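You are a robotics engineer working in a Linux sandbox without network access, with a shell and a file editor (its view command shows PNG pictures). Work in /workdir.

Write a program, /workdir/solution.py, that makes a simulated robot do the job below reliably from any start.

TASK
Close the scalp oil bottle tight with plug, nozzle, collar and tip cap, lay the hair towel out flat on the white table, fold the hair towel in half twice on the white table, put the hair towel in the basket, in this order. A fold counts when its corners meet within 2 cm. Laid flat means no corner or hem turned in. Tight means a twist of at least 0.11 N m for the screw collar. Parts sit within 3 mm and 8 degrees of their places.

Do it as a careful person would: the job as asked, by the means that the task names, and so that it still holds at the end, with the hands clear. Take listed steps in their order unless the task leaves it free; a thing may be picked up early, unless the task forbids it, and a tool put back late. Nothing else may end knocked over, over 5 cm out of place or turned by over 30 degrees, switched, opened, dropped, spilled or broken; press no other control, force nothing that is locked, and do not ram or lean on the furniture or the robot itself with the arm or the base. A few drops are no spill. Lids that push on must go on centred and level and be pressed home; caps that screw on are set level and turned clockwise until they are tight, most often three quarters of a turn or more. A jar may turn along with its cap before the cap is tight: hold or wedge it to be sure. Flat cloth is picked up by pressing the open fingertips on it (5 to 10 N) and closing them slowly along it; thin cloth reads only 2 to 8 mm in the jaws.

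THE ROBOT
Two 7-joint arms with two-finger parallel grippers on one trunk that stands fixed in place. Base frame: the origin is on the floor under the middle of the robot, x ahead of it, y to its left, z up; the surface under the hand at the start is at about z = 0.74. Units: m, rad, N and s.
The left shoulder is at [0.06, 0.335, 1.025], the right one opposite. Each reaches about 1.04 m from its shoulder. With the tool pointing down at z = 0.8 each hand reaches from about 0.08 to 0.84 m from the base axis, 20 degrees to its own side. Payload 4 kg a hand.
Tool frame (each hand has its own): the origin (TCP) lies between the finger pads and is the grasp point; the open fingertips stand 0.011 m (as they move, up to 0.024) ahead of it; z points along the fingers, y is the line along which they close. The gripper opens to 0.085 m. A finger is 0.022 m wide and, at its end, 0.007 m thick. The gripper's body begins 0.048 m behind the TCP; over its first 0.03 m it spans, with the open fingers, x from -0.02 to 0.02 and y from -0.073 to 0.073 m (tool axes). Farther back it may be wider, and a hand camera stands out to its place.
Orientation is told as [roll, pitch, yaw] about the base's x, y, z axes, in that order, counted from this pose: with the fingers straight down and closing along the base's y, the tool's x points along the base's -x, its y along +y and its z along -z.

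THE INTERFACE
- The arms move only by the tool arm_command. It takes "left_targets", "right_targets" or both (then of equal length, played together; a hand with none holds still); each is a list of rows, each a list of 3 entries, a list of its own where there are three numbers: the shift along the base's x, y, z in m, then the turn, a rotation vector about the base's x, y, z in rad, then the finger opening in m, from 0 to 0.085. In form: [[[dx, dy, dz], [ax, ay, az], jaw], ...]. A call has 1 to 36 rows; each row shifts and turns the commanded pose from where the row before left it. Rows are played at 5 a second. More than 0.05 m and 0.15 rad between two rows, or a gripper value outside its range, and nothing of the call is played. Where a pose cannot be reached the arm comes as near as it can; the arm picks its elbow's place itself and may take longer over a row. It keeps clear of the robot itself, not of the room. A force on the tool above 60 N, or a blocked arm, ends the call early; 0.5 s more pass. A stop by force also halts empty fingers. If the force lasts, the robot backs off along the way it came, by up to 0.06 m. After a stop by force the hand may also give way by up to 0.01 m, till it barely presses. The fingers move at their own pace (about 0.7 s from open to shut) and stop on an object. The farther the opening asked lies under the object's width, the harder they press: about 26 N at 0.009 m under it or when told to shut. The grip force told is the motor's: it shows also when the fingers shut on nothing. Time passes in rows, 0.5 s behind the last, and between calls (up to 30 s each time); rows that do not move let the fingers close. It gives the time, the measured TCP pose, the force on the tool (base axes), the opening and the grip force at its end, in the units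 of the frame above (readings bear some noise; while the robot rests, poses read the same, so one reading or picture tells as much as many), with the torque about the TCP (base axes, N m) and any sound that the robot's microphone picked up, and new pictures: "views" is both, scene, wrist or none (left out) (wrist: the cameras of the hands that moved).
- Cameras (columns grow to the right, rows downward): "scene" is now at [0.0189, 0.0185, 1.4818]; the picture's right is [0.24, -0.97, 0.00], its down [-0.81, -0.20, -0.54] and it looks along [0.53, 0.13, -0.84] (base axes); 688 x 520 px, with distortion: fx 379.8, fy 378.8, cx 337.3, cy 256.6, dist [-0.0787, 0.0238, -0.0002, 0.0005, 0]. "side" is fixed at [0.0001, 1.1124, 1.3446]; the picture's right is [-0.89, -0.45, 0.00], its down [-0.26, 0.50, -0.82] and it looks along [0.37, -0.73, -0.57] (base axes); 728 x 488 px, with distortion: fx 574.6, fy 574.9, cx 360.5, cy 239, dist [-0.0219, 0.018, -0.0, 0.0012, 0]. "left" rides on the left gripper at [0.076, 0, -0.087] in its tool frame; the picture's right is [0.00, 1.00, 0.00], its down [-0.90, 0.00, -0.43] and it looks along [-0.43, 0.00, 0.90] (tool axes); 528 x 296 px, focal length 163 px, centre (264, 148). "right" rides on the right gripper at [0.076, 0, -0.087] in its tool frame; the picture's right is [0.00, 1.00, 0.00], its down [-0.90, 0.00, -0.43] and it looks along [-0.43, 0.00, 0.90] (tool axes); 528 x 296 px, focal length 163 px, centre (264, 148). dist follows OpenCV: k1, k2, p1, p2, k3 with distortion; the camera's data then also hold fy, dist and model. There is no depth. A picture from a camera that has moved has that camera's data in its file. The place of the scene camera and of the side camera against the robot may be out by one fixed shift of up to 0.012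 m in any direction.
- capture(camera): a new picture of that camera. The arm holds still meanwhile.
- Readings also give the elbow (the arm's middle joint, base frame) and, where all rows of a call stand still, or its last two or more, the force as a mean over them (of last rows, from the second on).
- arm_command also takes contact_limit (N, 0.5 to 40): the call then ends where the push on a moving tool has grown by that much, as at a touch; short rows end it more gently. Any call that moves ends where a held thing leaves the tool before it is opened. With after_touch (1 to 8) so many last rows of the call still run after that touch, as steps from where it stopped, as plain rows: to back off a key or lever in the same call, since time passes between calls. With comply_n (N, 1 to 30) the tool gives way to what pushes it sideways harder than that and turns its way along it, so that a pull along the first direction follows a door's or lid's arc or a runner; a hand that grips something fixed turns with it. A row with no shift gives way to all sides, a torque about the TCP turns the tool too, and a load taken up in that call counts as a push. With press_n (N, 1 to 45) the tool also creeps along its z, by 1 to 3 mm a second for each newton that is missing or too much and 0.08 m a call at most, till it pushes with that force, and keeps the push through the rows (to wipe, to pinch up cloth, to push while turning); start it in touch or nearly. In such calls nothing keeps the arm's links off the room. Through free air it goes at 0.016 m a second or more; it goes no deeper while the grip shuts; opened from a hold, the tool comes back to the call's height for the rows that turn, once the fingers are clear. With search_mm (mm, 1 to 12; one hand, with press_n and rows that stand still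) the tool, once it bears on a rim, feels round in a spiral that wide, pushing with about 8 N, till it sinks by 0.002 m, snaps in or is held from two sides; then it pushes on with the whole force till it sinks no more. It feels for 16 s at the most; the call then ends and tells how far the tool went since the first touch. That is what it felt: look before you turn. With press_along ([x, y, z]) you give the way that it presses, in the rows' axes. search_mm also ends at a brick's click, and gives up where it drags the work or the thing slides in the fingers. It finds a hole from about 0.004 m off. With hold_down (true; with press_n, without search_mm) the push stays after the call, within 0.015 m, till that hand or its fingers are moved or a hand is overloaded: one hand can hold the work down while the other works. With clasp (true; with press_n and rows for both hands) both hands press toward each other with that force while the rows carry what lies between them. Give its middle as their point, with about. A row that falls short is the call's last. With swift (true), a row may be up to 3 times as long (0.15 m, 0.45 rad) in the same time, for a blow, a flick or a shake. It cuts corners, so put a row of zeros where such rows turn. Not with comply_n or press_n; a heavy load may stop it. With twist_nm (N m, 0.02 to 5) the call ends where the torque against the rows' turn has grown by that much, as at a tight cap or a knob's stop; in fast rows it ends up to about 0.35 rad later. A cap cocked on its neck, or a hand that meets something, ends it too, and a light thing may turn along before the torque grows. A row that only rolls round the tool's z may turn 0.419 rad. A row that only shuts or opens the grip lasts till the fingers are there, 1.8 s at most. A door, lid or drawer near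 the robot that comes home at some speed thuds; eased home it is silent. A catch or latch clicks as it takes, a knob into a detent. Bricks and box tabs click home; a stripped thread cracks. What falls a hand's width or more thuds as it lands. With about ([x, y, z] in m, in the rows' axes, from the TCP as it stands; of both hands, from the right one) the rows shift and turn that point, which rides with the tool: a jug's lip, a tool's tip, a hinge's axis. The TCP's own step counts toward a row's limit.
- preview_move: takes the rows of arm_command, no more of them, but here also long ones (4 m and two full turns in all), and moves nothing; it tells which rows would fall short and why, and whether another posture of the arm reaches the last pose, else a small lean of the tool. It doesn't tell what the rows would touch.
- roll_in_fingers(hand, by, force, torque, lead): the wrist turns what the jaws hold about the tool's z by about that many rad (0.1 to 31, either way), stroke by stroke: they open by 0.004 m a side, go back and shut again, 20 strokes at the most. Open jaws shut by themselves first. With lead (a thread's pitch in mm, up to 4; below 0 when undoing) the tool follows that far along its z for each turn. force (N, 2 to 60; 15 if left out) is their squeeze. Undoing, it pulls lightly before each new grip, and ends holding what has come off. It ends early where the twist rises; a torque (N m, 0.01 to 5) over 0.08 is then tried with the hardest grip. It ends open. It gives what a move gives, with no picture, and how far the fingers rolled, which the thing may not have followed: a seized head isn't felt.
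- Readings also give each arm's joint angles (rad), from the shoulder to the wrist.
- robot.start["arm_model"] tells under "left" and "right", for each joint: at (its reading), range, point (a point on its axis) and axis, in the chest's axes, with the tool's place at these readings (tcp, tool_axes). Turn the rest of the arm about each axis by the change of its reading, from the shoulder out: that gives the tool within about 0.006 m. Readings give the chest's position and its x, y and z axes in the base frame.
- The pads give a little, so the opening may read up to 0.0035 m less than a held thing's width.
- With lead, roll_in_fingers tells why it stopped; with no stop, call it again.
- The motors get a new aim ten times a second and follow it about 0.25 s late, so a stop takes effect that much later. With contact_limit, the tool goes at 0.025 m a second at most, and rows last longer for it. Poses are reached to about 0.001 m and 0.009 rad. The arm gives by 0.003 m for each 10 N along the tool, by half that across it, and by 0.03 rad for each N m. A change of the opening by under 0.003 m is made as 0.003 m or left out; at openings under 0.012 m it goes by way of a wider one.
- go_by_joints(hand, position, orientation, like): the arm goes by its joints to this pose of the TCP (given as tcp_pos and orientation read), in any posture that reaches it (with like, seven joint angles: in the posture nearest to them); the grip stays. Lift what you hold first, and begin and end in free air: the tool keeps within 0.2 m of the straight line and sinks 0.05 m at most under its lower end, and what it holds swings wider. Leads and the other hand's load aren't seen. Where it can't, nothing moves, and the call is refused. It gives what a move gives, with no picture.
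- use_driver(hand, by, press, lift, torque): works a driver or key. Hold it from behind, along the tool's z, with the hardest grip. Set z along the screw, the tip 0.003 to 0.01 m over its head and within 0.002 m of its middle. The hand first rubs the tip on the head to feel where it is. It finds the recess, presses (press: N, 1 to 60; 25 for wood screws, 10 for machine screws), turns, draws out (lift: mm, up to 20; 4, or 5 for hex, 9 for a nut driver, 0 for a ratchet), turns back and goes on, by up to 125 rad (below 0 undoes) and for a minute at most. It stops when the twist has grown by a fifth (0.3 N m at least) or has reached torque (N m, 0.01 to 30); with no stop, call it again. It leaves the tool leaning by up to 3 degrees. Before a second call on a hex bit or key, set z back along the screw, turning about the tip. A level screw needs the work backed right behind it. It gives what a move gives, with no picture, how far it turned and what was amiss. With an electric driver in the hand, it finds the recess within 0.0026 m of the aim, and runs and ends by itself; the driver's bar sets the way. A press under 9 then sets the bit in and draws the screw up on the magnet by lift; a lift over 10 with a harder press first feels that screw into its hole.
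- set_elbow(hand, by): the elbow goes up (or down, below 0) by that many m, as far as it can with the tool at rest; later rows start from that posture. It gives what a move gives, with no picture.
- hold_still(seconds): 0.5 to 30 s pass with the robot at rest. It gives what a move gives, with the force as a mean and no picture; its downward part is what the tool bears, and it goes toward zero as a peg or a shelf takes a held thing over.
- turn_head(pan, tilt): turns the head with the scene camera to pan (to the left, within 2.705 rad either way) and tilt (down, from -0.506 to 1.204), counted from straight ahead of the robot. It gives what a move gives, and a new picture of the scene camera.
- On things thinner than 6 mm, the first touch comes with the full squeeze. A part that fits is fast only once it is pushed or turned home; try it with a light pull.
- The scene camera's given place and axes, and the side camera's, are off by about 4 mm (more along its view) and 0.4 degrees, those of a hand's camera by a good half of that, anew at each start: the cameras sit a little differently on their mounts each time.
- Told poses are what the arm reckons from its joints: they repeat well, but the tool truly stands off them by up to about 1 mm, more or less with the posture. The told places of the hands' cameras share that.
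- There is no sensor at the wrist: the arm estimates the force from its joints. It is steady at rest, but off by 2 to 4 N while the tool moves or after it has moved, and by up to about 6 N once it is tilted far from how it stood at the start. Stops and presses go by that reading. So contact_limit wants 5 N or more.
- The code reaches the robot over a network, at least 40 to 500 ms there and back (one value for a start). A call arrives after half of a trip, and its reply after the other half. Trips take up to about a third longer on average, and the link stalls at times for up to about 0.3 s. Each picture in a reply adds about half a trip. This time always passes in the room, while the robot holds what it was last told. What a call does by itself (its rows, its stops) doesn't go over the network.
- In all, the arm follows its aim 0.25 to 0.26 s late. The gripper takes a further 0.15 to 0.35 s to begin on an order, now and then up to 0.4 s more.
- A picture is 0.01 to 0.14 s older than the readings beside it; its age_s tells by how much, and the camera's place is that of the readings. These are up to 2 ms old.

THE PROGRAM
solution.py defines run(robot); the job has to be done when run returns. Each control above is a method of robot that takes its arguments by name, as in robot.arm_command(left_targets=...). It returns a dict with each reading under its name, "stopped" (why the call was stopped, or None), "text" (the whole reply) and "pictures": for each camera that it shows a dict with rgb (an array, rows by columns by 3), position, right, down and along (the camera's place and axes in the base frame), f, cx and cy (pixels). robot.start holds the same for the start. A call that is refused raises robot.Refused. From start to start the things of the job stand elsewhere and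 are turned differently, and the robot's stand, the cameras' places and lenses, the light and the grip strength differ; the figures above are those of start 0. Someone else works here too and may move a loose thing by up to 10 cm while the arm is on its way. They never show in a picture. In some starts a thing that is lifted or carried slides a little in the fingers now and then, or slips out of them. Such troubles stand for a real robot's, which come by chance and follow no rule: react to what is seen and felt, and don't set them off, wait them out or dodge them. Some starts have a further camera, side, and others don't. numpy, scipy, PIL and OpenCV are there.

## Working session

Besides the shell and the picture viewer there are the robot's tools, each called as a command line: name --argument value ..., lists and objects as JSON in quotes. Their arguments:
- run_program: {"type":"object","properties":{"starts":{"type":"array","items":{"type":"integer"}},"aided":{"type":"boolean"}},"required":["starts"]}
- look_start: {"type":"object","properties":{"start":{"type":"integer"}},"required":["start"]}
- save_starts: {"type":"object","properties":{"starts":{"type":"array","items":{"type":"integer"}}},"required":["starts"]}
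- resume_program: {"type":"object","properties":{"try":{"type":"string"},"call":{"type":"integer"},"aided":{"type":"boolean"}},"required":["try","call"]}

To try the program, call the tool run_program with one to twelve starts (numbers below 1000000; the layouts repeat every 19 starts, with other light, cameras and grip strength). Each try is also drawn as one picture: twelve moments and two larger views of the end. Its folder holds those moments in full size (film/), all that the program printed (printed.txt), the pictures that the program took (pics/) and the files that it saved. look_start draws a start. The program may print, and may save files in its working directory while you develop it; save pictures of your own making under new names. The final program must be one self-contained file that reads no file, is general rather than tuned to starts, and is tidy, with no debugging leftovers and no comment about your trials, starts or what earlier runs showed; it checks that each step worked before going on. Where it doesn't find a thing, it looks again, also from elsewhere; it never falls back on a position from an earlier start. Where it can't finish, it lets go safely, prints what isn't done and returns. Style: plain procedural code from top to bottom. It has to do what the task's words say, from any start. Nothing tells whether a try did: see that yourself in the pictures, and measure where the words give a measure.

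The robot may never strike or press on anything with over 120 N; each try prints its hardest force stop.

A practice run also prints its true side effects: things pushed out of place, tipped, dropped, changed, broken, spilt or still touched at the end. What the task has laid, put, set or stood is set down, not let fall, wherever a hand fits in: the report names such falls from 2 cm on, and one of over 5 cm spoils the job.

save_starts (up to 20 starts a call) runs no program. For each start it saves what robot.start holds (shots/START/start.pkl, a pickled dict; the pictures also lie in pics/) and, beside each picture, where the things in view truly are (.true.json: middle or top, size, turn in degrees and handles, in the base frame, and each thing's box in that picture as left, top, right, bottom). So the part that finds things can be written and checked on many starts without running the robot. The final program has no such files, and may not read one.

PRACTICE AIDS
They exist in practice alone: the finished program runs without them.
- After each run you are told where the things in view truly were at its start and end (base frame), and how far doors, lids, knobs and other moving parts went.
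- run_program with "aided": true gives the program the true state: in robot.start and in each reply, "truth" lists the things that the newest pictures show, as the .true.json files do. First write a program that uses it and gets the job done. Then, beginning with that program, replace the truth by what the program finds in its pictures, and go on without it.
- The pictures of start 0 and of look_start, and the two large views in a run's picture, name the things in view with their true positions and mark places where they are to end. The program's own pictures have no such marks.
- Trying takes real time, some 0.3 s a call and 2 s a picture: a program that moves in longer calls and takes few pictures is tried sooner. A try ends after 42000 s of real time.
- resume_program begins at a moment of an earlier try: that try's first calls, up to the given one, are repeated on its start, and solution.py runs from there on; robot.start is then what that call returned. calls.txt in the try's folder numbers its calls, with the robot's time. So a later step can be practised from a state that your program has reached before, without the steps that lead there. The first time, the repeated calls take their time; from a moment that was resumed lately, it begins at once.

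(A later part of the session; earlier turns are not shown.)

run_program --starts '[147,148,149,150,151,152,156,158,160,173,176,183]' --aided true

```text
start 147: the program ran to its end; ended at 748 s after 216 calls; force stops 0; side effects: none; picture: runs/065_start147/film.png
truly, at the start (base frame, m): scalp oil bottle middle [0.64, 0.533, 0.794], turned -86.0 degrees; nozzle middle [0.572, 0.497, 0.763], turned -86.0 degrees; drip plug middle [0.568, 0.555, 0.753], turned -86.0 degrees; screw collar middle [0.51, 0.495, 0.753], turned -86.0 degrees; tip cap middle [0.508, 0.551, 0.752], turned -86.0 degrees; hair towel middle [0.629, 0.214, 0.766], its own corners [[0.696, 0.286, 0.743], [0.627, 0.228, 0.743], [0.498, 0.289, 0.743], [0.673, 0.166, 0.783]], 20% lying open; white table top [0.765, 0.222, 0.74], turned 90.0 degrees; towel basket top [0.595, -0.138, 0.744], turned -90.0 degrees; small yellow tray middle [0.58, 0.528, 0.745], turned -86.0 degrees; basket middle [0.595, -0.138, 0.762], turned -90.0 degrees; yellow t-shirt middle [0.822, 0.483, 0.772], its own corners (two of the hem, then the upper outer ends) [[0.901, 0.487, 0.741], [0.829, 0.479, 0.741], [0.773, 0.581, 0.741], [0.877, 0.406, 0.741]], the middle of its top edge [0.738, 0.506, 0.745], 21% lying open
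truly, at the end (base frame, m): scalp oil bottle middle [0.64, 0.533, 0.794], turned -86.0 degrees; nozzle middle [0.572, 0.497, 0.763], turned -86.0 degrees; drip plug middle [0.568, 0.555, 0.753], turned -86.0 degrees; screw collar middle [0.51, 0.495, 0.753], turned -86.0 degrees; tip cap middle [0.508, 0.551, 0.752], turned -86.0 degrees; hair towel middle [0.603, 0.229, 0.747], its own corners [[0.441, 0.006, 0.763], [0.422, 0.267, 0.743], [0.867, 0.321, 0.746], [0.609, 0.423, 0.743]], 58% lying open; white table top [0.765, 0.222, 0.74], turned 90.0 degrees; towel basket top [0.595, -0.138, 0.744], turned -90.0 degrees; basket middle [0.595, -0.138, 0.762], turned -90.0 degrees; small yellow tray middle [0.58, 0.528, 0.745], turned -86.0 degrees; mini blender base middle [0.839, -0.053, 0.782], turned -90.0 degrees; yellow t-shirt middle [0.822, 0.483, 0.772], its own corners (two of the hem, then the upper outer ends) [[0.901, 0.487, 0.741], [0.829, 0.479, 0.741], [0.773, 0.581, 0.741], [0.877, 0.406, 0.741]], the middle of its top edge [0.738, 0.506, 0.745], 21% lying open
Not done: close the bottle, lay the towel out flat, fold it twice, put it in the basket.

start 148: the program ran to its end; ended at 747 s after 231 calls; force stops 0; side effects: none; picture: runs/065_start148/film.png
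truly, at the start (base frame, m): scalp oil bottle middle [0.548, 0.555, 0.794], turned -101.0 degrees; nozzle middle [0.474, 0.54, 0.763], turned -101.0 degrees; drip plug middle [0.485, 0.597, 0.753], turned -101.0 degrees; screw collar middle [0.413, 0.554, 0.753], turned -101.0 degrees; tip cap middle [0.427, 0.609, 0.752], turned -101.0 degrees; hair towel middle [0.529, 0.264, 0.766], its own corners [[0.596, 0.336, 0.743], [0.527, 0.278, 0.743], [0.398, 0.339, 0.743], [0.573, 0.216, 0.783]], 20% lying open; white table top [0.665, 0.272, 0.74], turned 90.0 degrees; towel basket top [0.495, -0.088, 0.744], turned -90.0 degrees; basket middle [0.495, -0.088, 0.762], turned -90.0 degrees; small yellow tray middle [0.49, 0.567, 0.745], turned -101.0 degrees; mini blender base middle [0.739, -0.003, 0.782], turned -90.0 degrees
truly, at the end (base frame, m): scalp oil bottle middle [0.548, 0.555, 0.794], turned -101.0 degrees; nozzle middle [0.474, 0.54, 0.763], turned -101.0 degrees; drip plug middle [0.485, 0.597, 0.753], turned -101.0 degrees; screw collar middle [0.413, 0.554, 0.753], turned -101.0 degrees; tip cap middle [0.427, 0.609, 0.752], turned -101.0 degrees; hair towel middle [0.53, 0.23, 0.748], its own corners [[0.567, 0.088, 0.751], [0.537, 0.379, 0.758], [0.365, 0.37, 0.745], [0.385, 0.075, 0.748]], 57% lying open; white table top [0.665, 0.272, 0.74], turned 90.0 degrees; towel basket top [0.495, -0.088, 0.744], turned -90.0 degrees; basket middle [0.495, -0.088, 0.762], turned -90.0 degrees; mini blender base middle [0.739, -0.003, 0.782], turned -90.0 degrees; small yellow tray middle [0.49, 0.567, 0.745], turned -101.0 degrees; yellow t-shirt middle [0.722, 0.533, 0.772], its own corners (two of the hem, then the upper outer ends) [[0.801, 0.537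, 0.741], [0.729, 0.529, 0.741], [0.673, 0.631, 0.741], [0.777, 0.456, 0.741]], the middle of its top edge [0.638, 0.556, 0.745], 21% lying open; leaflet middle [0.924, 0.032, 0.873], turned -90.0 degrees; leaflet middle [0.924, 0.512, 0.873], turned -90.0 degrees
Not done: close the bottle, lay the towel out flat, fold it twice, put it in the basket.

start 149: the program ran to its end; ended at 698 s after 214 calls; force stops 0; side effects: none; picture: runs/065_start149/film.png
truly, at the start (base frame, m): scalp oil bottle middle [0.516, 0.475, 0.794], turned -85.0 degrees; nozzle middle [0.449, 0.439, 0.763], turned -85.0 degrees; drip plug middle [0.444, 0.497, 0.753], turned -85.0 degrees; screw collar middle [0.387, 0.435, 0.753], turned -85.0 degrees; tip cap middle [0.384, 0.491, 0.752], turned -85.0 degrees; hair towel middle [0.529, 0.164, 0.766], its own corners [[0.596, 0.236, 0.743], [0.527, 0.178, 0.743], [0.398, 0.239, 0.743], [0.573, 0.116, 0.783]], 20% lying open; white table top [0.665, 0.172, 0.74], turned 90.0 degrees; towel basket top [0.495, -0.188, 0.744], turned -90.0 degrees; small yellow tray middle [0.456, 0.47, 0.745], turned -85.0 degrees; basket middle [0.495, -0.188, 0.762], turned -90.0 degrees; yellow t-shirt middle [0.722, 0.433, 0.772], its own corners (two of the hem, then the upper outer ends) [[0.801, 0.437, 0.741], [0.729, 0.429, 0.741], [0.673, 0.531, 0.741], [0.777, 0.356, 0.741]], the middle of its top edge [0.638, 0.456, 0.745], 21% lying open
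truly, at the end (base frame, m): scalp oil bottle middle [0.516, 0.475, 0.794], turned -85.0 degrees; nozzle middle [0.449, 0.439, 0.763], turned -85.0 degrees; drip plug middle [0.444, 0.497, 0.753], turned -85.0 degrees; screw collar middle [0.387, 0.435, 0.753], turned -85.0 degrees; tip cap middle [0.384, 0.491, 0.752], turned -85.0 degrees; hair towel middle [0.504, -0.18, 0.756], its own corners [[0.394, -0.137, 0.77], [0.397, -0.128, 0.747], [0.386, -0.117, 0.747], [0.385, -0.122, 0.759]], 27% lying open; white table top [0.665, 0.172, 0.74], turned 90.0 degrees; towel basket top [0.495, -0.188, 0.744], turned -90.0 degrees; small yellow tray middle [0.456, 0.47, 0.745], turned -85.0 degrees; basket middle [0.495, -0.188, 0.762], turned -90.0 degrees; yellow t-shirt middle [0.722, 0.432, 0.771], its own corners (two of the hem, then the upper outer ends) [[0.801, 0.437, 0.741], [0.729, 0.429, 0.741], [0.673, 0.531, 0.741], [0.777, 0.356, 0.741]], the middle of its top edge [0.638, 0.456, 0.745], 21% lying open; mini blender base middle [0.739, -0.103, 0.782], turned -90.0 degrees
The job is done.

start 150: the program ran to its end; ended at 769 s after 234 calls; force stops 0; side effects: none; picture: runs/065_start150/film.png
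truly, at the start (base frame, m): scalp oil bottle middle [0.614, 0.529, 0.794], turned -92.0 degrees; nozzle middle [0.543, 0.501, 0.763], turned -92.0 degrees; drip plug middle [0.544, 0.559, 0.753], turned -92.0 degrees; screw collar middle [0.481, 0.505, 0.753], turned -92.0 degrees; tip cap middle [0.484, 0.561, 0.752], turned -92.0 degrees; hair towel middle [0.629, 0.214, 0.766], its own corners [[0.696, 0.286, 0.743], [0.627, 0.228, 0.743], [0.498, 0.289, 0.743], [0.673, 0.166, 0.783]], 20% lying open; white table top [0.765, 0.222, 0.74], turned 90.0 degrees; towel basket top [0.595, -0.138, 0.744], turned -90.0 degrees; small yellow tray middle [0.554, 0.531, 0.745], turned -92.0 degrees; basket middle [0.595, -0.138, 0.762], turned -90.0 degrees
truly, at the end (base frame, m): scalp oil bottle middle [0.613, 0.529, 0.794], turned -92.0 degrees; nozzle middle [0.538, 0.505, 0.763], turned -100.0 degrees; drip plug middle [0.544, 0.559, 0.753], turned -92.0 degrees; screw collar middle [0.481, 0.505, 0.753], turned -92.0 degrees; tip cap middle [0.484, 0.561, 0.752], turned -92.0 degrees; hair towel middle [0.481, 0.424, 0.732], its own corners [[0.391, 0.288, 0.578], [0.394, 0.379, 0.669], [0.731, 0.516, 0.76], [0.514, 0.459, 0.749]], 27% lying open; white table top [0.765, 0.222, 0.74], turned 90.0 degrees; towel basket top [0.595, -0.138, 0.744], turned -90.0 degrees; yellow t-shirt middle [0.822, 0.483, 0.772], its own corners (two of the hem, then the upper outer ends) [[0.901, 0.487, 0.741], [0.829, 0.479, 0.741], [0.773, 0.581, 0.741], [0.877, 0.406, 0.741]], the middle of its top edge [0.738, 0.506, 0.745], 20% lying open; small yellow tray middle [0.554, 0.531, 0.745], turned -92.0 degrees; leaflet middle [1.024, 0.462, 0.873], turned -90.0 degrees
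Not done: close the bottle, lay the towel out flat, fold it twice, put it in the basket.

start 151: the program ran to its end; ended at 717 s after 214 calls; force stops 0; side effects: none; picture: runs/065_start151/film.png
truly, at the start (base frame, m): scalp oil bottle middle [0.552, 0.437, 0.794], turned -80.0 degrees; nozzle middle [0.488, 0.395, 0.763], turned -80.0 degrees; drip plug middle [0.478, 0.452, 0.753], turned -80.0 degrees; screw collar middle [0.427, 0.386, 0.753], turned -80.0 degrees; tip cap middle [0.419, 0.441, 0.752], turned -80.0 degrees; hair towel middle [0.529, 0.114, 0.766], its own corners [[0.596, 0.186, 0.743], [0.527, 0.128, 0.743], [0.398, 0.189, 0.743], [0.573, 0.066, 0.783]], 20% lying open; white table top [0.665, 0.122, 0.74], turned 90.0 degrees; towel basket top [0.495, -0.238, 0.744], turned -90.0 degrees; small yellow tray middle [0.493, 0.427, 0.745], turned -80.0 degrees; yellow t-shirt middle [0.722, 0.383, 0.772], its own corners (two of the hem, then the upper outer ends) [[0.801, 0.388, 0.741], [0.729, 0.379, 0.741], [0.673, 0.481, 0.741], [0.777, 0.306, 0.741]], the middle of its top edge [0.638, 0.406, 0.745], 21% lying open; basket middle [0.495, -0.238, 0.762], turned -90.0 degrees
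truly, at the end (base frame, m): scalp oil bottle middle [0.552, 0.437, 0.794], turned -80.0 degrees; nozzle middle [0.488, 0.395, 0.763], turned -80.0 degrees; drip plug middle [0.478, 0.452, 0.753], turned -80.0 degrees; screw collar middle [0.427, 0.386, 0.753], turned -80.0 degrees; tip cap middle [0.419, 0.441, 0.752], turned -80.0 degrees; hair towel middle [0.787, 0.014, 0.767], its own corners [[0.691, 0.141, 0.755], [0.761, -0.059, 0.743], [0.719, -0.053, 0.815], [0.736, 0.071, 0.779]], 21% lying open; white table top [0.665, 0.122, 0.74], turned 90.0 degrees; towel basket top [0.495, -0.238, 0.744], turned -90.0 degrees; leaflet middle [0.924, -0.118, 0.873], turned -90.0 degrees; mini blender base middle [0.739, -0.153, 0.782], turned -90.0 degrees; basket middle [0.495, -0.238, 0.762], turned -90.0 degrees
Not done: close the bottle, lay the towel out flat, fold it twice, put it in the basket.

start 152: the program ran to its end; ended at 778 s after 223 calls; force stops 0; side effects: none; picture: runs/065_start152/film.png
truly, at the start (base frame, m): scalp oil bottle middle [0.564, 0.478, 0.794], turned -93.0 degrees; nozzle middle [0.492, 0.452, 0.763], turned -93.0 degrees; drip plug middle [0.496, 0.51, 0.753], turned -93.0 degrees; screw collar middle [0.431, 0.457, 0.753], turned -93.0 degrees; tip cap middle [0.436, 0.513, 0.752], turned -93.0 degrees; hair towel middle [0.529, 0.164, 0.766], its own corners [[0.596, 0.236, 0.743], [0.527, 0.178, 0.743], [0.398, 0.239, 0.743], [0.573, 0.116, 0.783]], 20% lying open; white table top [0.665, 0.172, 0.74], turned 90.0 degrees; towel basket top [0.495, -0.188, 0.744], turned -90.0 degrees; small yellow tray middle [0.504, 0.481, 0.745], turned -93.0 degrees; yellow t-shirt middle [0.722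, 0.433, 0.772], its own corners (two of the hem, then the upper outer ends) [[0.801, 0.437, 0.741], [0.729, 0.429, 0.741], [0.673, 0.531, 0.741], [0.777, 0.356, 0.741]], the middle of its top edge [0.638, 0.456, 0.745], 21% lying open; basket middle [0.495, -0.188, 0.762], turned -90.0 degrees
truly, at the end (base frame, m): scalp oil bottle middle [0.564, 0.478, 0.794], turned -93.0 degrees; nozzle middle [0.492, 0.452, 0.763], turned -93.0 degrees; drip plug middle [0.496, 0.51, 0.753], turned -93.0 degrees; screw collar middle [0.431, 0.457, 0.753], turned -93.0 degrees; tip cap middle [0.436, 0.513, 0.752], turned -93.0 degrees; hair towel middle [0.465, 0.205, 0.752], its own corners [[0.357, 0.264, 0.774], [0.357, 0.265, 0.743], [0.356, 0.276, 0.747], [0.354, 0.275, 0.753]], 26% lying open; white table top [0.665, 0.172, 0.74], turned 90.0 degrees; towel basket top [0.495, -0.188, 0.744], turned -90.0 degrees; small yellow tray middle [0.504, 0.481, 0.745], turned -93.0 degrees; yellow t-shirt middle [0.722, 0.433, 0.772], its own corners (two of the hem, then the upper outer ends) [[0.801, 0.437, 0.741], [0.729, 0.429, 0.741], [0.673, 0.531, 0.741], [0.777, 0.356, 0.741]], the middle of its top edge [0.638, 0.456, 0.745], 21% lying open; leaflet middle [0.924, 0.412, 0.873], turned -90.0 degrees; mini blender base middle [0.739, -0.103, 0.782], turned -90.0 degrees
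Not done: close the bottle, lay the towel out flat, fold it twice, put it in the basket.

start 156: the program ran to its end; ended at 771 s after 233 calls; force stops 0; side effects: none; picture: runs/065_start156/film.png
truly, at the start (base frame, m): scalp oil bottle middle [0.518, 0.526, 0.794], turned -94.0 degrees; nozzle middle [0.446, 0.501, 0.763], turned -94.0 degrees; drip plug middle [0.451, 0.559, 0.753], turned -94.0 degrees; screw collar middle [0.385, 0.508, 0.753], turned -94.0 degrees; tip cap middle [0.391, 0.564, 0.752], turned -94.0 degrees; hair towel middle [0.529, 0.214, 0.766], its own corners [[0.596, 0.286, 0.743], [0.527, 0.228, 0.743], [0.398, 0.289, 0.743], [0.573, 0.166, 0.783]], 20% lying open; white table top [0.665, 0.222, 0.74], turned 90.0 degrees; towel basket top [0.495, -0.138, 0.744], turned -90.0 degrees; small yellow tray middle [0.459, 0.53, 0.745], turned -94.0 degrees; basket middle [0.495, -0.138, 0.762], turned -90.0 degrees; yellow t-shirt middle [0.722, 0.483, 0.772], its own corners (two of the hem, then the upper outer ends) [[0.801, 0.488, 0.741], [0.729, 0.479, 0.741], [0.673, 0.581, 0.741], [0.777, 0.406, 0.741]], the middle of its top edge [0.638, 0.506, 0.745], 21% lying open; mini blender base middle [0.739, -0.053, 0.782], turned -90.0 degrees
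truly, at the end (base frame, m): scalp oil bottle middle [0.518, 0.526, 0.794], turned -94.0 degrees; nozzle middle [0.446, 0.501, 0.763], turned -94.0 degrees; drip plug middle [0.451, 0.559, 0.753], turned -94.0 degrees; screw collar middle [0.385, 0.508, 0.753], turned -94.0 degrees; tip cap middle [0.391, 0.564, 0.752], turned -94.0 degrees; hair towel middle [0.522, 0.232, 0.747], its own corners [[0.336, 0.019, 0.743], [0.348, 0.305, 0.743], [0.792, 0.319, 0.753], [0.568, 0.341, 0.743]], 59% lying open; white table top [0.665, 0.222, 0.74], turned 90.0 degrees; towel basket top [0.495, -0.139, 0.744], turned -90.0 degrees; basket middle [0.495, -0.139, 0.762], turned -90.0 degrees; small yellow tray middle [0.459, 0.53, 0.745], turned -94.0 degrees; mini blender base middle [0.739, -0.053, 0.782], turned -90.0 degrees; yellow t-shirt middle [0.722, 0.483, 0.772], its own corners (two of the hem, then the upper outer ends) [[0.801, 0.488, 0.741], [0.729, 0.479, 0.741], [0.673, 0.581, 0.741], [0.777, 0.406, 0.741]], the middle of its top edge [0.638, 0.506, 0.745], 21% lying open
Not done: close the bottle, lay the towel out flat, fold it twice, put it in the basket.

start 158: the program ran to its end; ended at 751 s after 225 calls; force stops 0; side effects: none; picture: runs/065_start158/film.png
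truly, at the start (base frame, m): scalp oil bottle middle [0.557, 0.481, 0.794], turned -91.0 degrees; nozzle middle [0.487, 0.452, 0.763], turned -91.0 degrees; drip plug middle [0.488, 0.51, 0.753], turned -91.0 degrees; screw collar middle [0.425, 0.455, 0.753], turned -91.0 degrees; tip cap middle [0.428, 0.511, 0.752], turned -91.0 degrees; hair towel middle [0.529, 0.164, 0.766], its own corners [[0.596, 0.236, 0.743], [0.527, 0.178, 0.743], [0.398, 0.239, 0.743], [0.573, 0.116, 0.783]], 20% lying open; towel basket top [0.495, -0.188, 0.744], turned -90.0 degrees; small yellow tray middle [0.497, 0.482, 0.745], turned -91.0 degrees; basket middle [0.495, -0.188, 0.762], turned -90.0 degrees
truly, at the end (base frame, m): scalp oil bottle middle [0.557, 0.481, 0.794], turned -91.0 degrees; nozzle middle [0.487, 0.452, 0.763], turned -91.0 degrees; drip plug middle [0.488, 0.51, 0.753], turned -91.0 degrees; screw collar middle [0.425, 0.455, 0.753], turned -91.0 degrees; tip cap middle [0.428, 0.511, 0.752], turned -91.0 degrees; hair towel middle [0.502, -0.187, 0.756], its own corners [[0.399, -0.116, 0.758], [0.402, -0.114, 0.748], [0.397, -0.127, 0.747], [0.396, -0.116, 0.763]], 26% lying open; white table top [0.665, 0.172, 0.74], turned 90.0 degrees; towel basket top [0.495, -0.188, 0.744], turned -90.0 degrees; basket middle [0.495, -0.188, 0.762], turned -90.0 degrees; small yellow tray middle [0.497, 0.482, 0.745], turned -91.0 degrees; yellow t-shirt middle [0.722, 0.433, 0.772], its own corners (two of the hem, then the upper outer ends) [[0.801, 0.437, 0.741], [0.729, 0.429, 0.741], [0.673, 0.531, 0.741], [0.777, 0.356, 0.741]], the middle of its top edge [0.638, 0.456, 0.745], 21% lying open; mini blender base middle [0.739, -0.103, 0.782], turned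 -90.0 degrees
Not done: close the bottle, lay the towel out flat, fold it twice, put it in the basket.

start 160: the program ran to its end; ended at 768 s after 216 calls; force stops 0; side effects: none; picture: runs/065_start160/film.png
truly, at the start (base frame, m): scalp oil bottle middle [0.529, 0.417, 0.794], turned -103.0 degrees; nozzle middle [0.454, 0.403, 0.763], turned -103.0 degrees; drip plug middle [0.467, 0.46, 0.753], turned -103.0 degrees; screw collar middle [0.394, 0.419, 0.753], turned -103.0 degrees; tip cap middle [0.409, 0.473, 0.752], turned -103.0 degrees; hair towel middle [0.529, 0.114, 0.766], its own corners [[0.596, 0.186, 0.743], [0.527, 0.128, 0.743], [0.398, 0.189, 0.743], [0.573, 0.066, 0.783]], 20% lying open; white table top [0.665, 0.122, 0.74], turned 90.0 degrees; towel basket top [0.495, -0.238, 0.744], turned -90.0 degrees; small yellow tray middle [0.471, 0.43, 0.745], turned -103.0 degrees
truly, at the end (base frame, m): scalp oil bottle middle [0.529, 0.417, 0.794], turned -103.0 degrees; nozzle middle [0.454, 0.401, 0.763], turned -107.0 degrees; drip plug middle [0.467, 0.46, 0.753], turned -103.0 degrees; screw collar middle [0.394, 0.419, 0.753], turned -103.0 degrees; tip cap middle [0.409, 0.473, 0.752], turned -103.0 degrees; hair towel middle [0.464, 0.173, 0.752], its own corners [[0.353, 0.242, 0.755], [0.352, 0.245, 0.748], [0.354, 0.233, 0.743], [0.36, 0.225, 0.761]], 28% lying open; white table top [0.665, 0.122, 0.74], turned 90.0 degrees; towel basket top [0.495, -0.238, 0.744], turned -90.0 degrees; small yellow tray middle [0.471, 0.43, 0.745], turned -103.0 degrees; yellow t-shirt middle [0.722, 0.383, 0.772], its own corners (two of the hem, then the upper outer ends) [[0.801, 0.387, 0.741],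 [0.729, 0.379, 0.741], [0.673, 0.481, 0.741], [0.777, 0.306, 0.741]], the middle of its top edge [0.638, 0.406, 0.745], 21% lying open; basket middle [0.495, -0.238, 0.762], turned -90.0 degrees; mini blender base middle [0.739, -0.153, 0.782], turned -90.0 degrees
Not done: close the bottle, lay the towel out flat, fold it twice, put it in the basket.

start 173: the program ran to its end; ended at 801 s after 235 calls; force stops 0; side effects: none; picture: runs/065_start173/film.png
truly, at the start (base frame, m): scalp oil bottle middle [0.469, 0.514, 0.794], turned -94.0 degrees; nozzle middle [0.397, 0.489, 0.763], turned -94.0 degrees; drip plug middle [0.401, 0.547, 0.753], turned -94.0 degrees; screw collar middle [0.335, 0.495, 0.753], turned -94.0 degrees; tip cap middle [0.341, 0.551, 0.752], turned -94.0 degrees; hair towel middle [0.479, 0.214, 0.766], its own corners [[0.546, 0.286, 0.743], [0.477, 0.228, 0.743], [0.348, 0.289, 0.743], [0.523, 0.166, 0.783]], 20% lying open; white table top [0.615, 0.222, 0.74], turned 90.0 degrees; towel basket top [0.445, -0.138, 0.744], turned -90.0 degrees; basket middle [0.445, -0.138, 0.762], turned -90.0 degrees; small yellow tray middle [0.409, 0.518, 0.745], turned -94.0 degrees; mini blender base middle [0.689, -0.053, 0.782], turned -90.0 degrees; yellow t-shirt middle [0.672, 0.483, 0.772], its own corners (two of the hem, then the upper outer ends) [[0.751, 0.487, 0.741], [0.679, 0.479, 0.741], [0.623, 0.581, 0.741], [0.727, 0.406, 0.741]], the middle of its top edge [0.588, 0.506, 0.745], 21% lying open
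truly, at the end (base frame, m): scalp oil bottle middle [0.469, 0.514, 0.794], turned -94.0 degrees; nozzle middle [0.397, 0.489, 0.763], turned -94.0 degrees; drip plug middle [0.401, 0.547, 0.753], turned -94.0 degrees; screw collar middle [0.335, 0.495, 0.753], turned -94.0 degrees; tip cap middle [0.341, 0.551, 0.752], turned -94.0 degrees; hair towel middle [0.462, 0.194, 0.751], its own corners [[0.474, 0.142, 0.743], [0.241, 0.095, 0.74], [0.439, 0.227, 0.755], [0.566, 0.247, 0.751]], 47% lying open; white table top [0.615, 0.222, 0.74], turned 90.0 degrees; towel basket top [0.445, -0.138, 0.744], turned -90.0 degrees; basket middle [0.445, -0.138, 0.762], turned -90.0 degrees; yellow t-shirt middle [0.672, 0.483, 0.772], its own corners (two of the hem, then the upper outer ends) [[0.751, 0.487, 0.741], [0.679, 0.479, 0.741], [0.623, 0.581, 0.741], [0.727, 0.406, 0.741]], the middle of its top edge [0.588, 0.506, 0.745], 21% lying open; small yellow tray middle [0.409, 0.518, 0.745], turned -94.0 degrees; mini blender base middle [0.689, -0.053, 0.782], turned -90.0 degrees; leaflet middle [0.874, 0.462, 0.873], turned -90.0 degrees; leaflet middle [0.874, -0.018, 0.873], turned -90.0 degrees; brush cushion middle [0.534, -0.497, 0.746], turned -5.0 degrees
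Not done: close the bottle, lay the towel out flat, fold it twice, put it in the basket.

start 176: the program ran to its end; ended at 750 s after 211 calls; force stops 0; side effects: hair towel on the floor; picture: runs/065_start176/film.png
truly, at the start (base frame, m): scalp oil bottle middle [0.56, 0.626, 0.794], turned -64.0 degrees; nozzle middle [0.51, 0.569, 0.763], turned -64.0 degrees; drip plug middle [0.485, 0.621, 0.753], turned -64.0 degrees; screw collar middle [0.453, 0.544, 0.753], turned -64.0 degrees; tip cap middle [0.431, 0.595, 0.752], turned -64.0 degrees; hair towel middle [0.579, 0.264, 0.766], its own corners [[0.646, 0.336, 0.743], [0.577, 0.278, 0.743], [0.448, 0.339, 0.743], [0.623, 0.216, 0.783]], 20% lying open; white table top [0.715, 0.272, 0.74], turned 90.0 degrees; towel basket top [0.545, -0.088, 0.744], turned -90.0 degrees; basket middle [0.545, -0.088, 0.762], turned -90.0 degrees; small yellow tray middle [0.506, 0.6, 0.745], turned -64.0 degrees; mini blender base middle [0.789, -0.003, 0.782], turned -90.0 degrees
truly, at the end (base frame, m): scalp oil bottle middle [0.56, 0.626, 0.794], turned -64.0 degrees; nozzle middle [0.51, 0.569, 0.763], turned -64.0 degrees; drip plug middle [0.485, 0.621, 0.753], turned -64.0 degrees; screw collar middle [0.453, 0.544, 0.753], turned -64.0 degrees; tip cap middle [0.431, 0.595, 0.752], turned -64.0 degrees; hair towel middle [0.317, 0.097, 0.012], its own corners [[0.239, -0.053, 0.027], [0.205, 0.232, 0.003], [0.227, 0.239, 0.003], [0.243, -0.032, 0.004]], 39% lying open; white table top [0.715, 0.272, 0.74], turned 90.0 degrees; towel basket top [0.545, -0.088, 0.744], turned -90.0 degrees; basket middle [0.545, -0.088, 0.762], turned -90.0 degrees; mini blender base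 middle [0.789, -0.003, 0.782], turned -90.0 degrees
Not done: close the bottle, lay the towel out flat, fold it twice, put it in the basket.

start 183: the program ran to its end; ended at 769 s after 230 calls; force stops 0; side effects: none; picture: runs/065_start183/film.png
truly, at the start (base frame, m): scalp oil bottle middle [0.51, 0.457, 0.794], turned -82.0 degrees; nozzle middle [0.445, 0.418, 0.763], turned -82.0 degrees; drip plug middle [0.437, 0.475, 0.753], turned -82.0 degrees; screw collar middle [0.383, 0.411, 0.753], turned -82.0 degrees; tip cap middle [0.377, 0.467, 0.752], turned -82.0 degrees; hair towel middle [0.529, 0.114, 0.766], its own corners [[0.596, 0.186, 0.743], [0.527, 0.128, 0.743], [0.398, 0.189, 0.743], [0.573, 0.066, 0.783]], 20% lying open; white table top [0.665, 0.122, 0.74], turned 90.0 degrees; towel basket top [0.486, -0.233, 0.744], turned -91.0 degrees; small yellow tray middle [0.451, 0.449, 0.745], turned -82.0 degrees; basket middle [0.486, -0.233, 0.762], turned -91.0 degrees; yellow t-shirt middle [0.722, 0.383, 0.772], its own corners (two of the hem, then the upper outer ends) [[0.801, 0.388, 0.741], [0.729, 0.379, 0.741], [0.673, 0.481, 0.741], [0.777, 0.306, 0.741]], the middle of its top edge [0.638, 0.406, 0.745], 21% lying open
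truly, at the end (base frame, m): scalp oil bottle middle [0.51, 0.457, 0.794], turned -82.0 degrees; nozzle middle [0.445, 0.418, 0.763], turned -82.0 degrees; drip plug middle [0.437, 0.475, 0.753], turned -82.0 degrees; screw collar middle [0.383, 0.411, 0.753], turned -82.0 degrees; tip cap middle [0.377, 0.467, 0.752], turned -82.0 degrees; hair towel middle [0.561, 0.073, 0.743], its own corners [[0.331, -0.075, 0.743], [0.331, 0.219, 0.743], [0.788, 0.223, 0.743], [0.787, -0.074, 0.743]], 100% lying open; white table top [0.665, 0.122, 0.74], turned 90.0 degrees; towel basket top [0.486, -0.233, 0.744], turned -91.0 degrees; basket middle [0.486, -0.233, 0.762], turned -91.0 degrees; small yellow tray middle [0.451, 0.449, 0.745], turned -82.0 degrees; mini blender base middle [0.739, -0.153, 0.782], turned -90.0 degrees; yellow t-shirt middle [0.722, 0.383, 0.772], its own corners (two of the hem, then the upper outer ends) [[0.801, 0.388, 0.741], [0.729, 0.379, 0.741], [0.673, 0.481, 0.741], [0.777, 0.306, 0.741]], the middle of its top edge [0.638, 0.406, 0.745], 21% lying open
Not done: close the bottle, lay the towel out flat, fold it twice, put it in the basket.
```

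```bash
cd /workdir && ls && ls dev tools && ls runs | tail -30 && wc -l dev/s*.py
```

```text
__pycache__
dev
pics
runs
shots
solution.py
start0
tools
v
dev:
b0.py
b1.py
b2.py
b3.py
b4.py
base.py
base_029.py
cal.py
cl.py
dbg.py
dbg2.py
e1.py
e2.py
e3.py
e4.py
e5.py
e5lib.py
e6.py
e7.py
e7lib.py
e8.py
find.py
ids.py
r1.py
r2.py
r3.py
rb.py
rf.py
rr.py
rt.py
ru.py
rv.py
rw.py
rx.py
ry.py
rz.py
s1.py
s2.py
s3.py
s4.py
s4_059.py
s5.py
see.py
solution_054.py
solution_061.py
towel.py
towel_029.py
towel_old.py
x1.py
x2.py
x3.py
x4.py
x5.py
x6.py
x7.py

tools:
final.py
folds.py
layouts.json
looks.py
mk.sh
mock.py
mock2.py
mont.py
ortho.py
pic.py
smoke.py
sub.py
summ.py
t1.py
t10.py
t11.py
t12.py
t13.py
t14.py
t15.py
t16.py
t17.py
t18.py
t19.py
t2.py
t20.py
t21.py
t22.py
t23.py
t24.py
t25.py
t26.py
t27.py
t28.py
t29.py
t3.py
t30.py
t31.py
t32.py
t33.py
t34.py
t35.py
t36.py
t37.py
t38.py
t39.py
t4.py
t40.py
t41.py
t42.py
t43.py
t44.py
t5.py
t6.py
t7.py
t8.py
t9.py
undef.py
var.sh
063_start139
063_start140
063_start141
063_start142
063_start143
063_start144
063_start145
063_start146
064_start153
064_start154
064_start155
064_start157
064_start159
064_start163
064_start166
064_start167
064_start172
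064_start182
065_start147
065_start148
065_start149
065_start150
065_start151
065_start152
065_start156
065_start158
065_start160
065_start173
065_start176
065_start183
   224 dev/s1.py
   265 dev/s2.py
   212 dev/s3.py
   486 dev/s4.py
   456 dev/s4_059.py
    48 dev/s5.py
    48 dev/see.py
  1324 dev/solution_054.py
  1170 dev/solution_061.py
  4233 total
```

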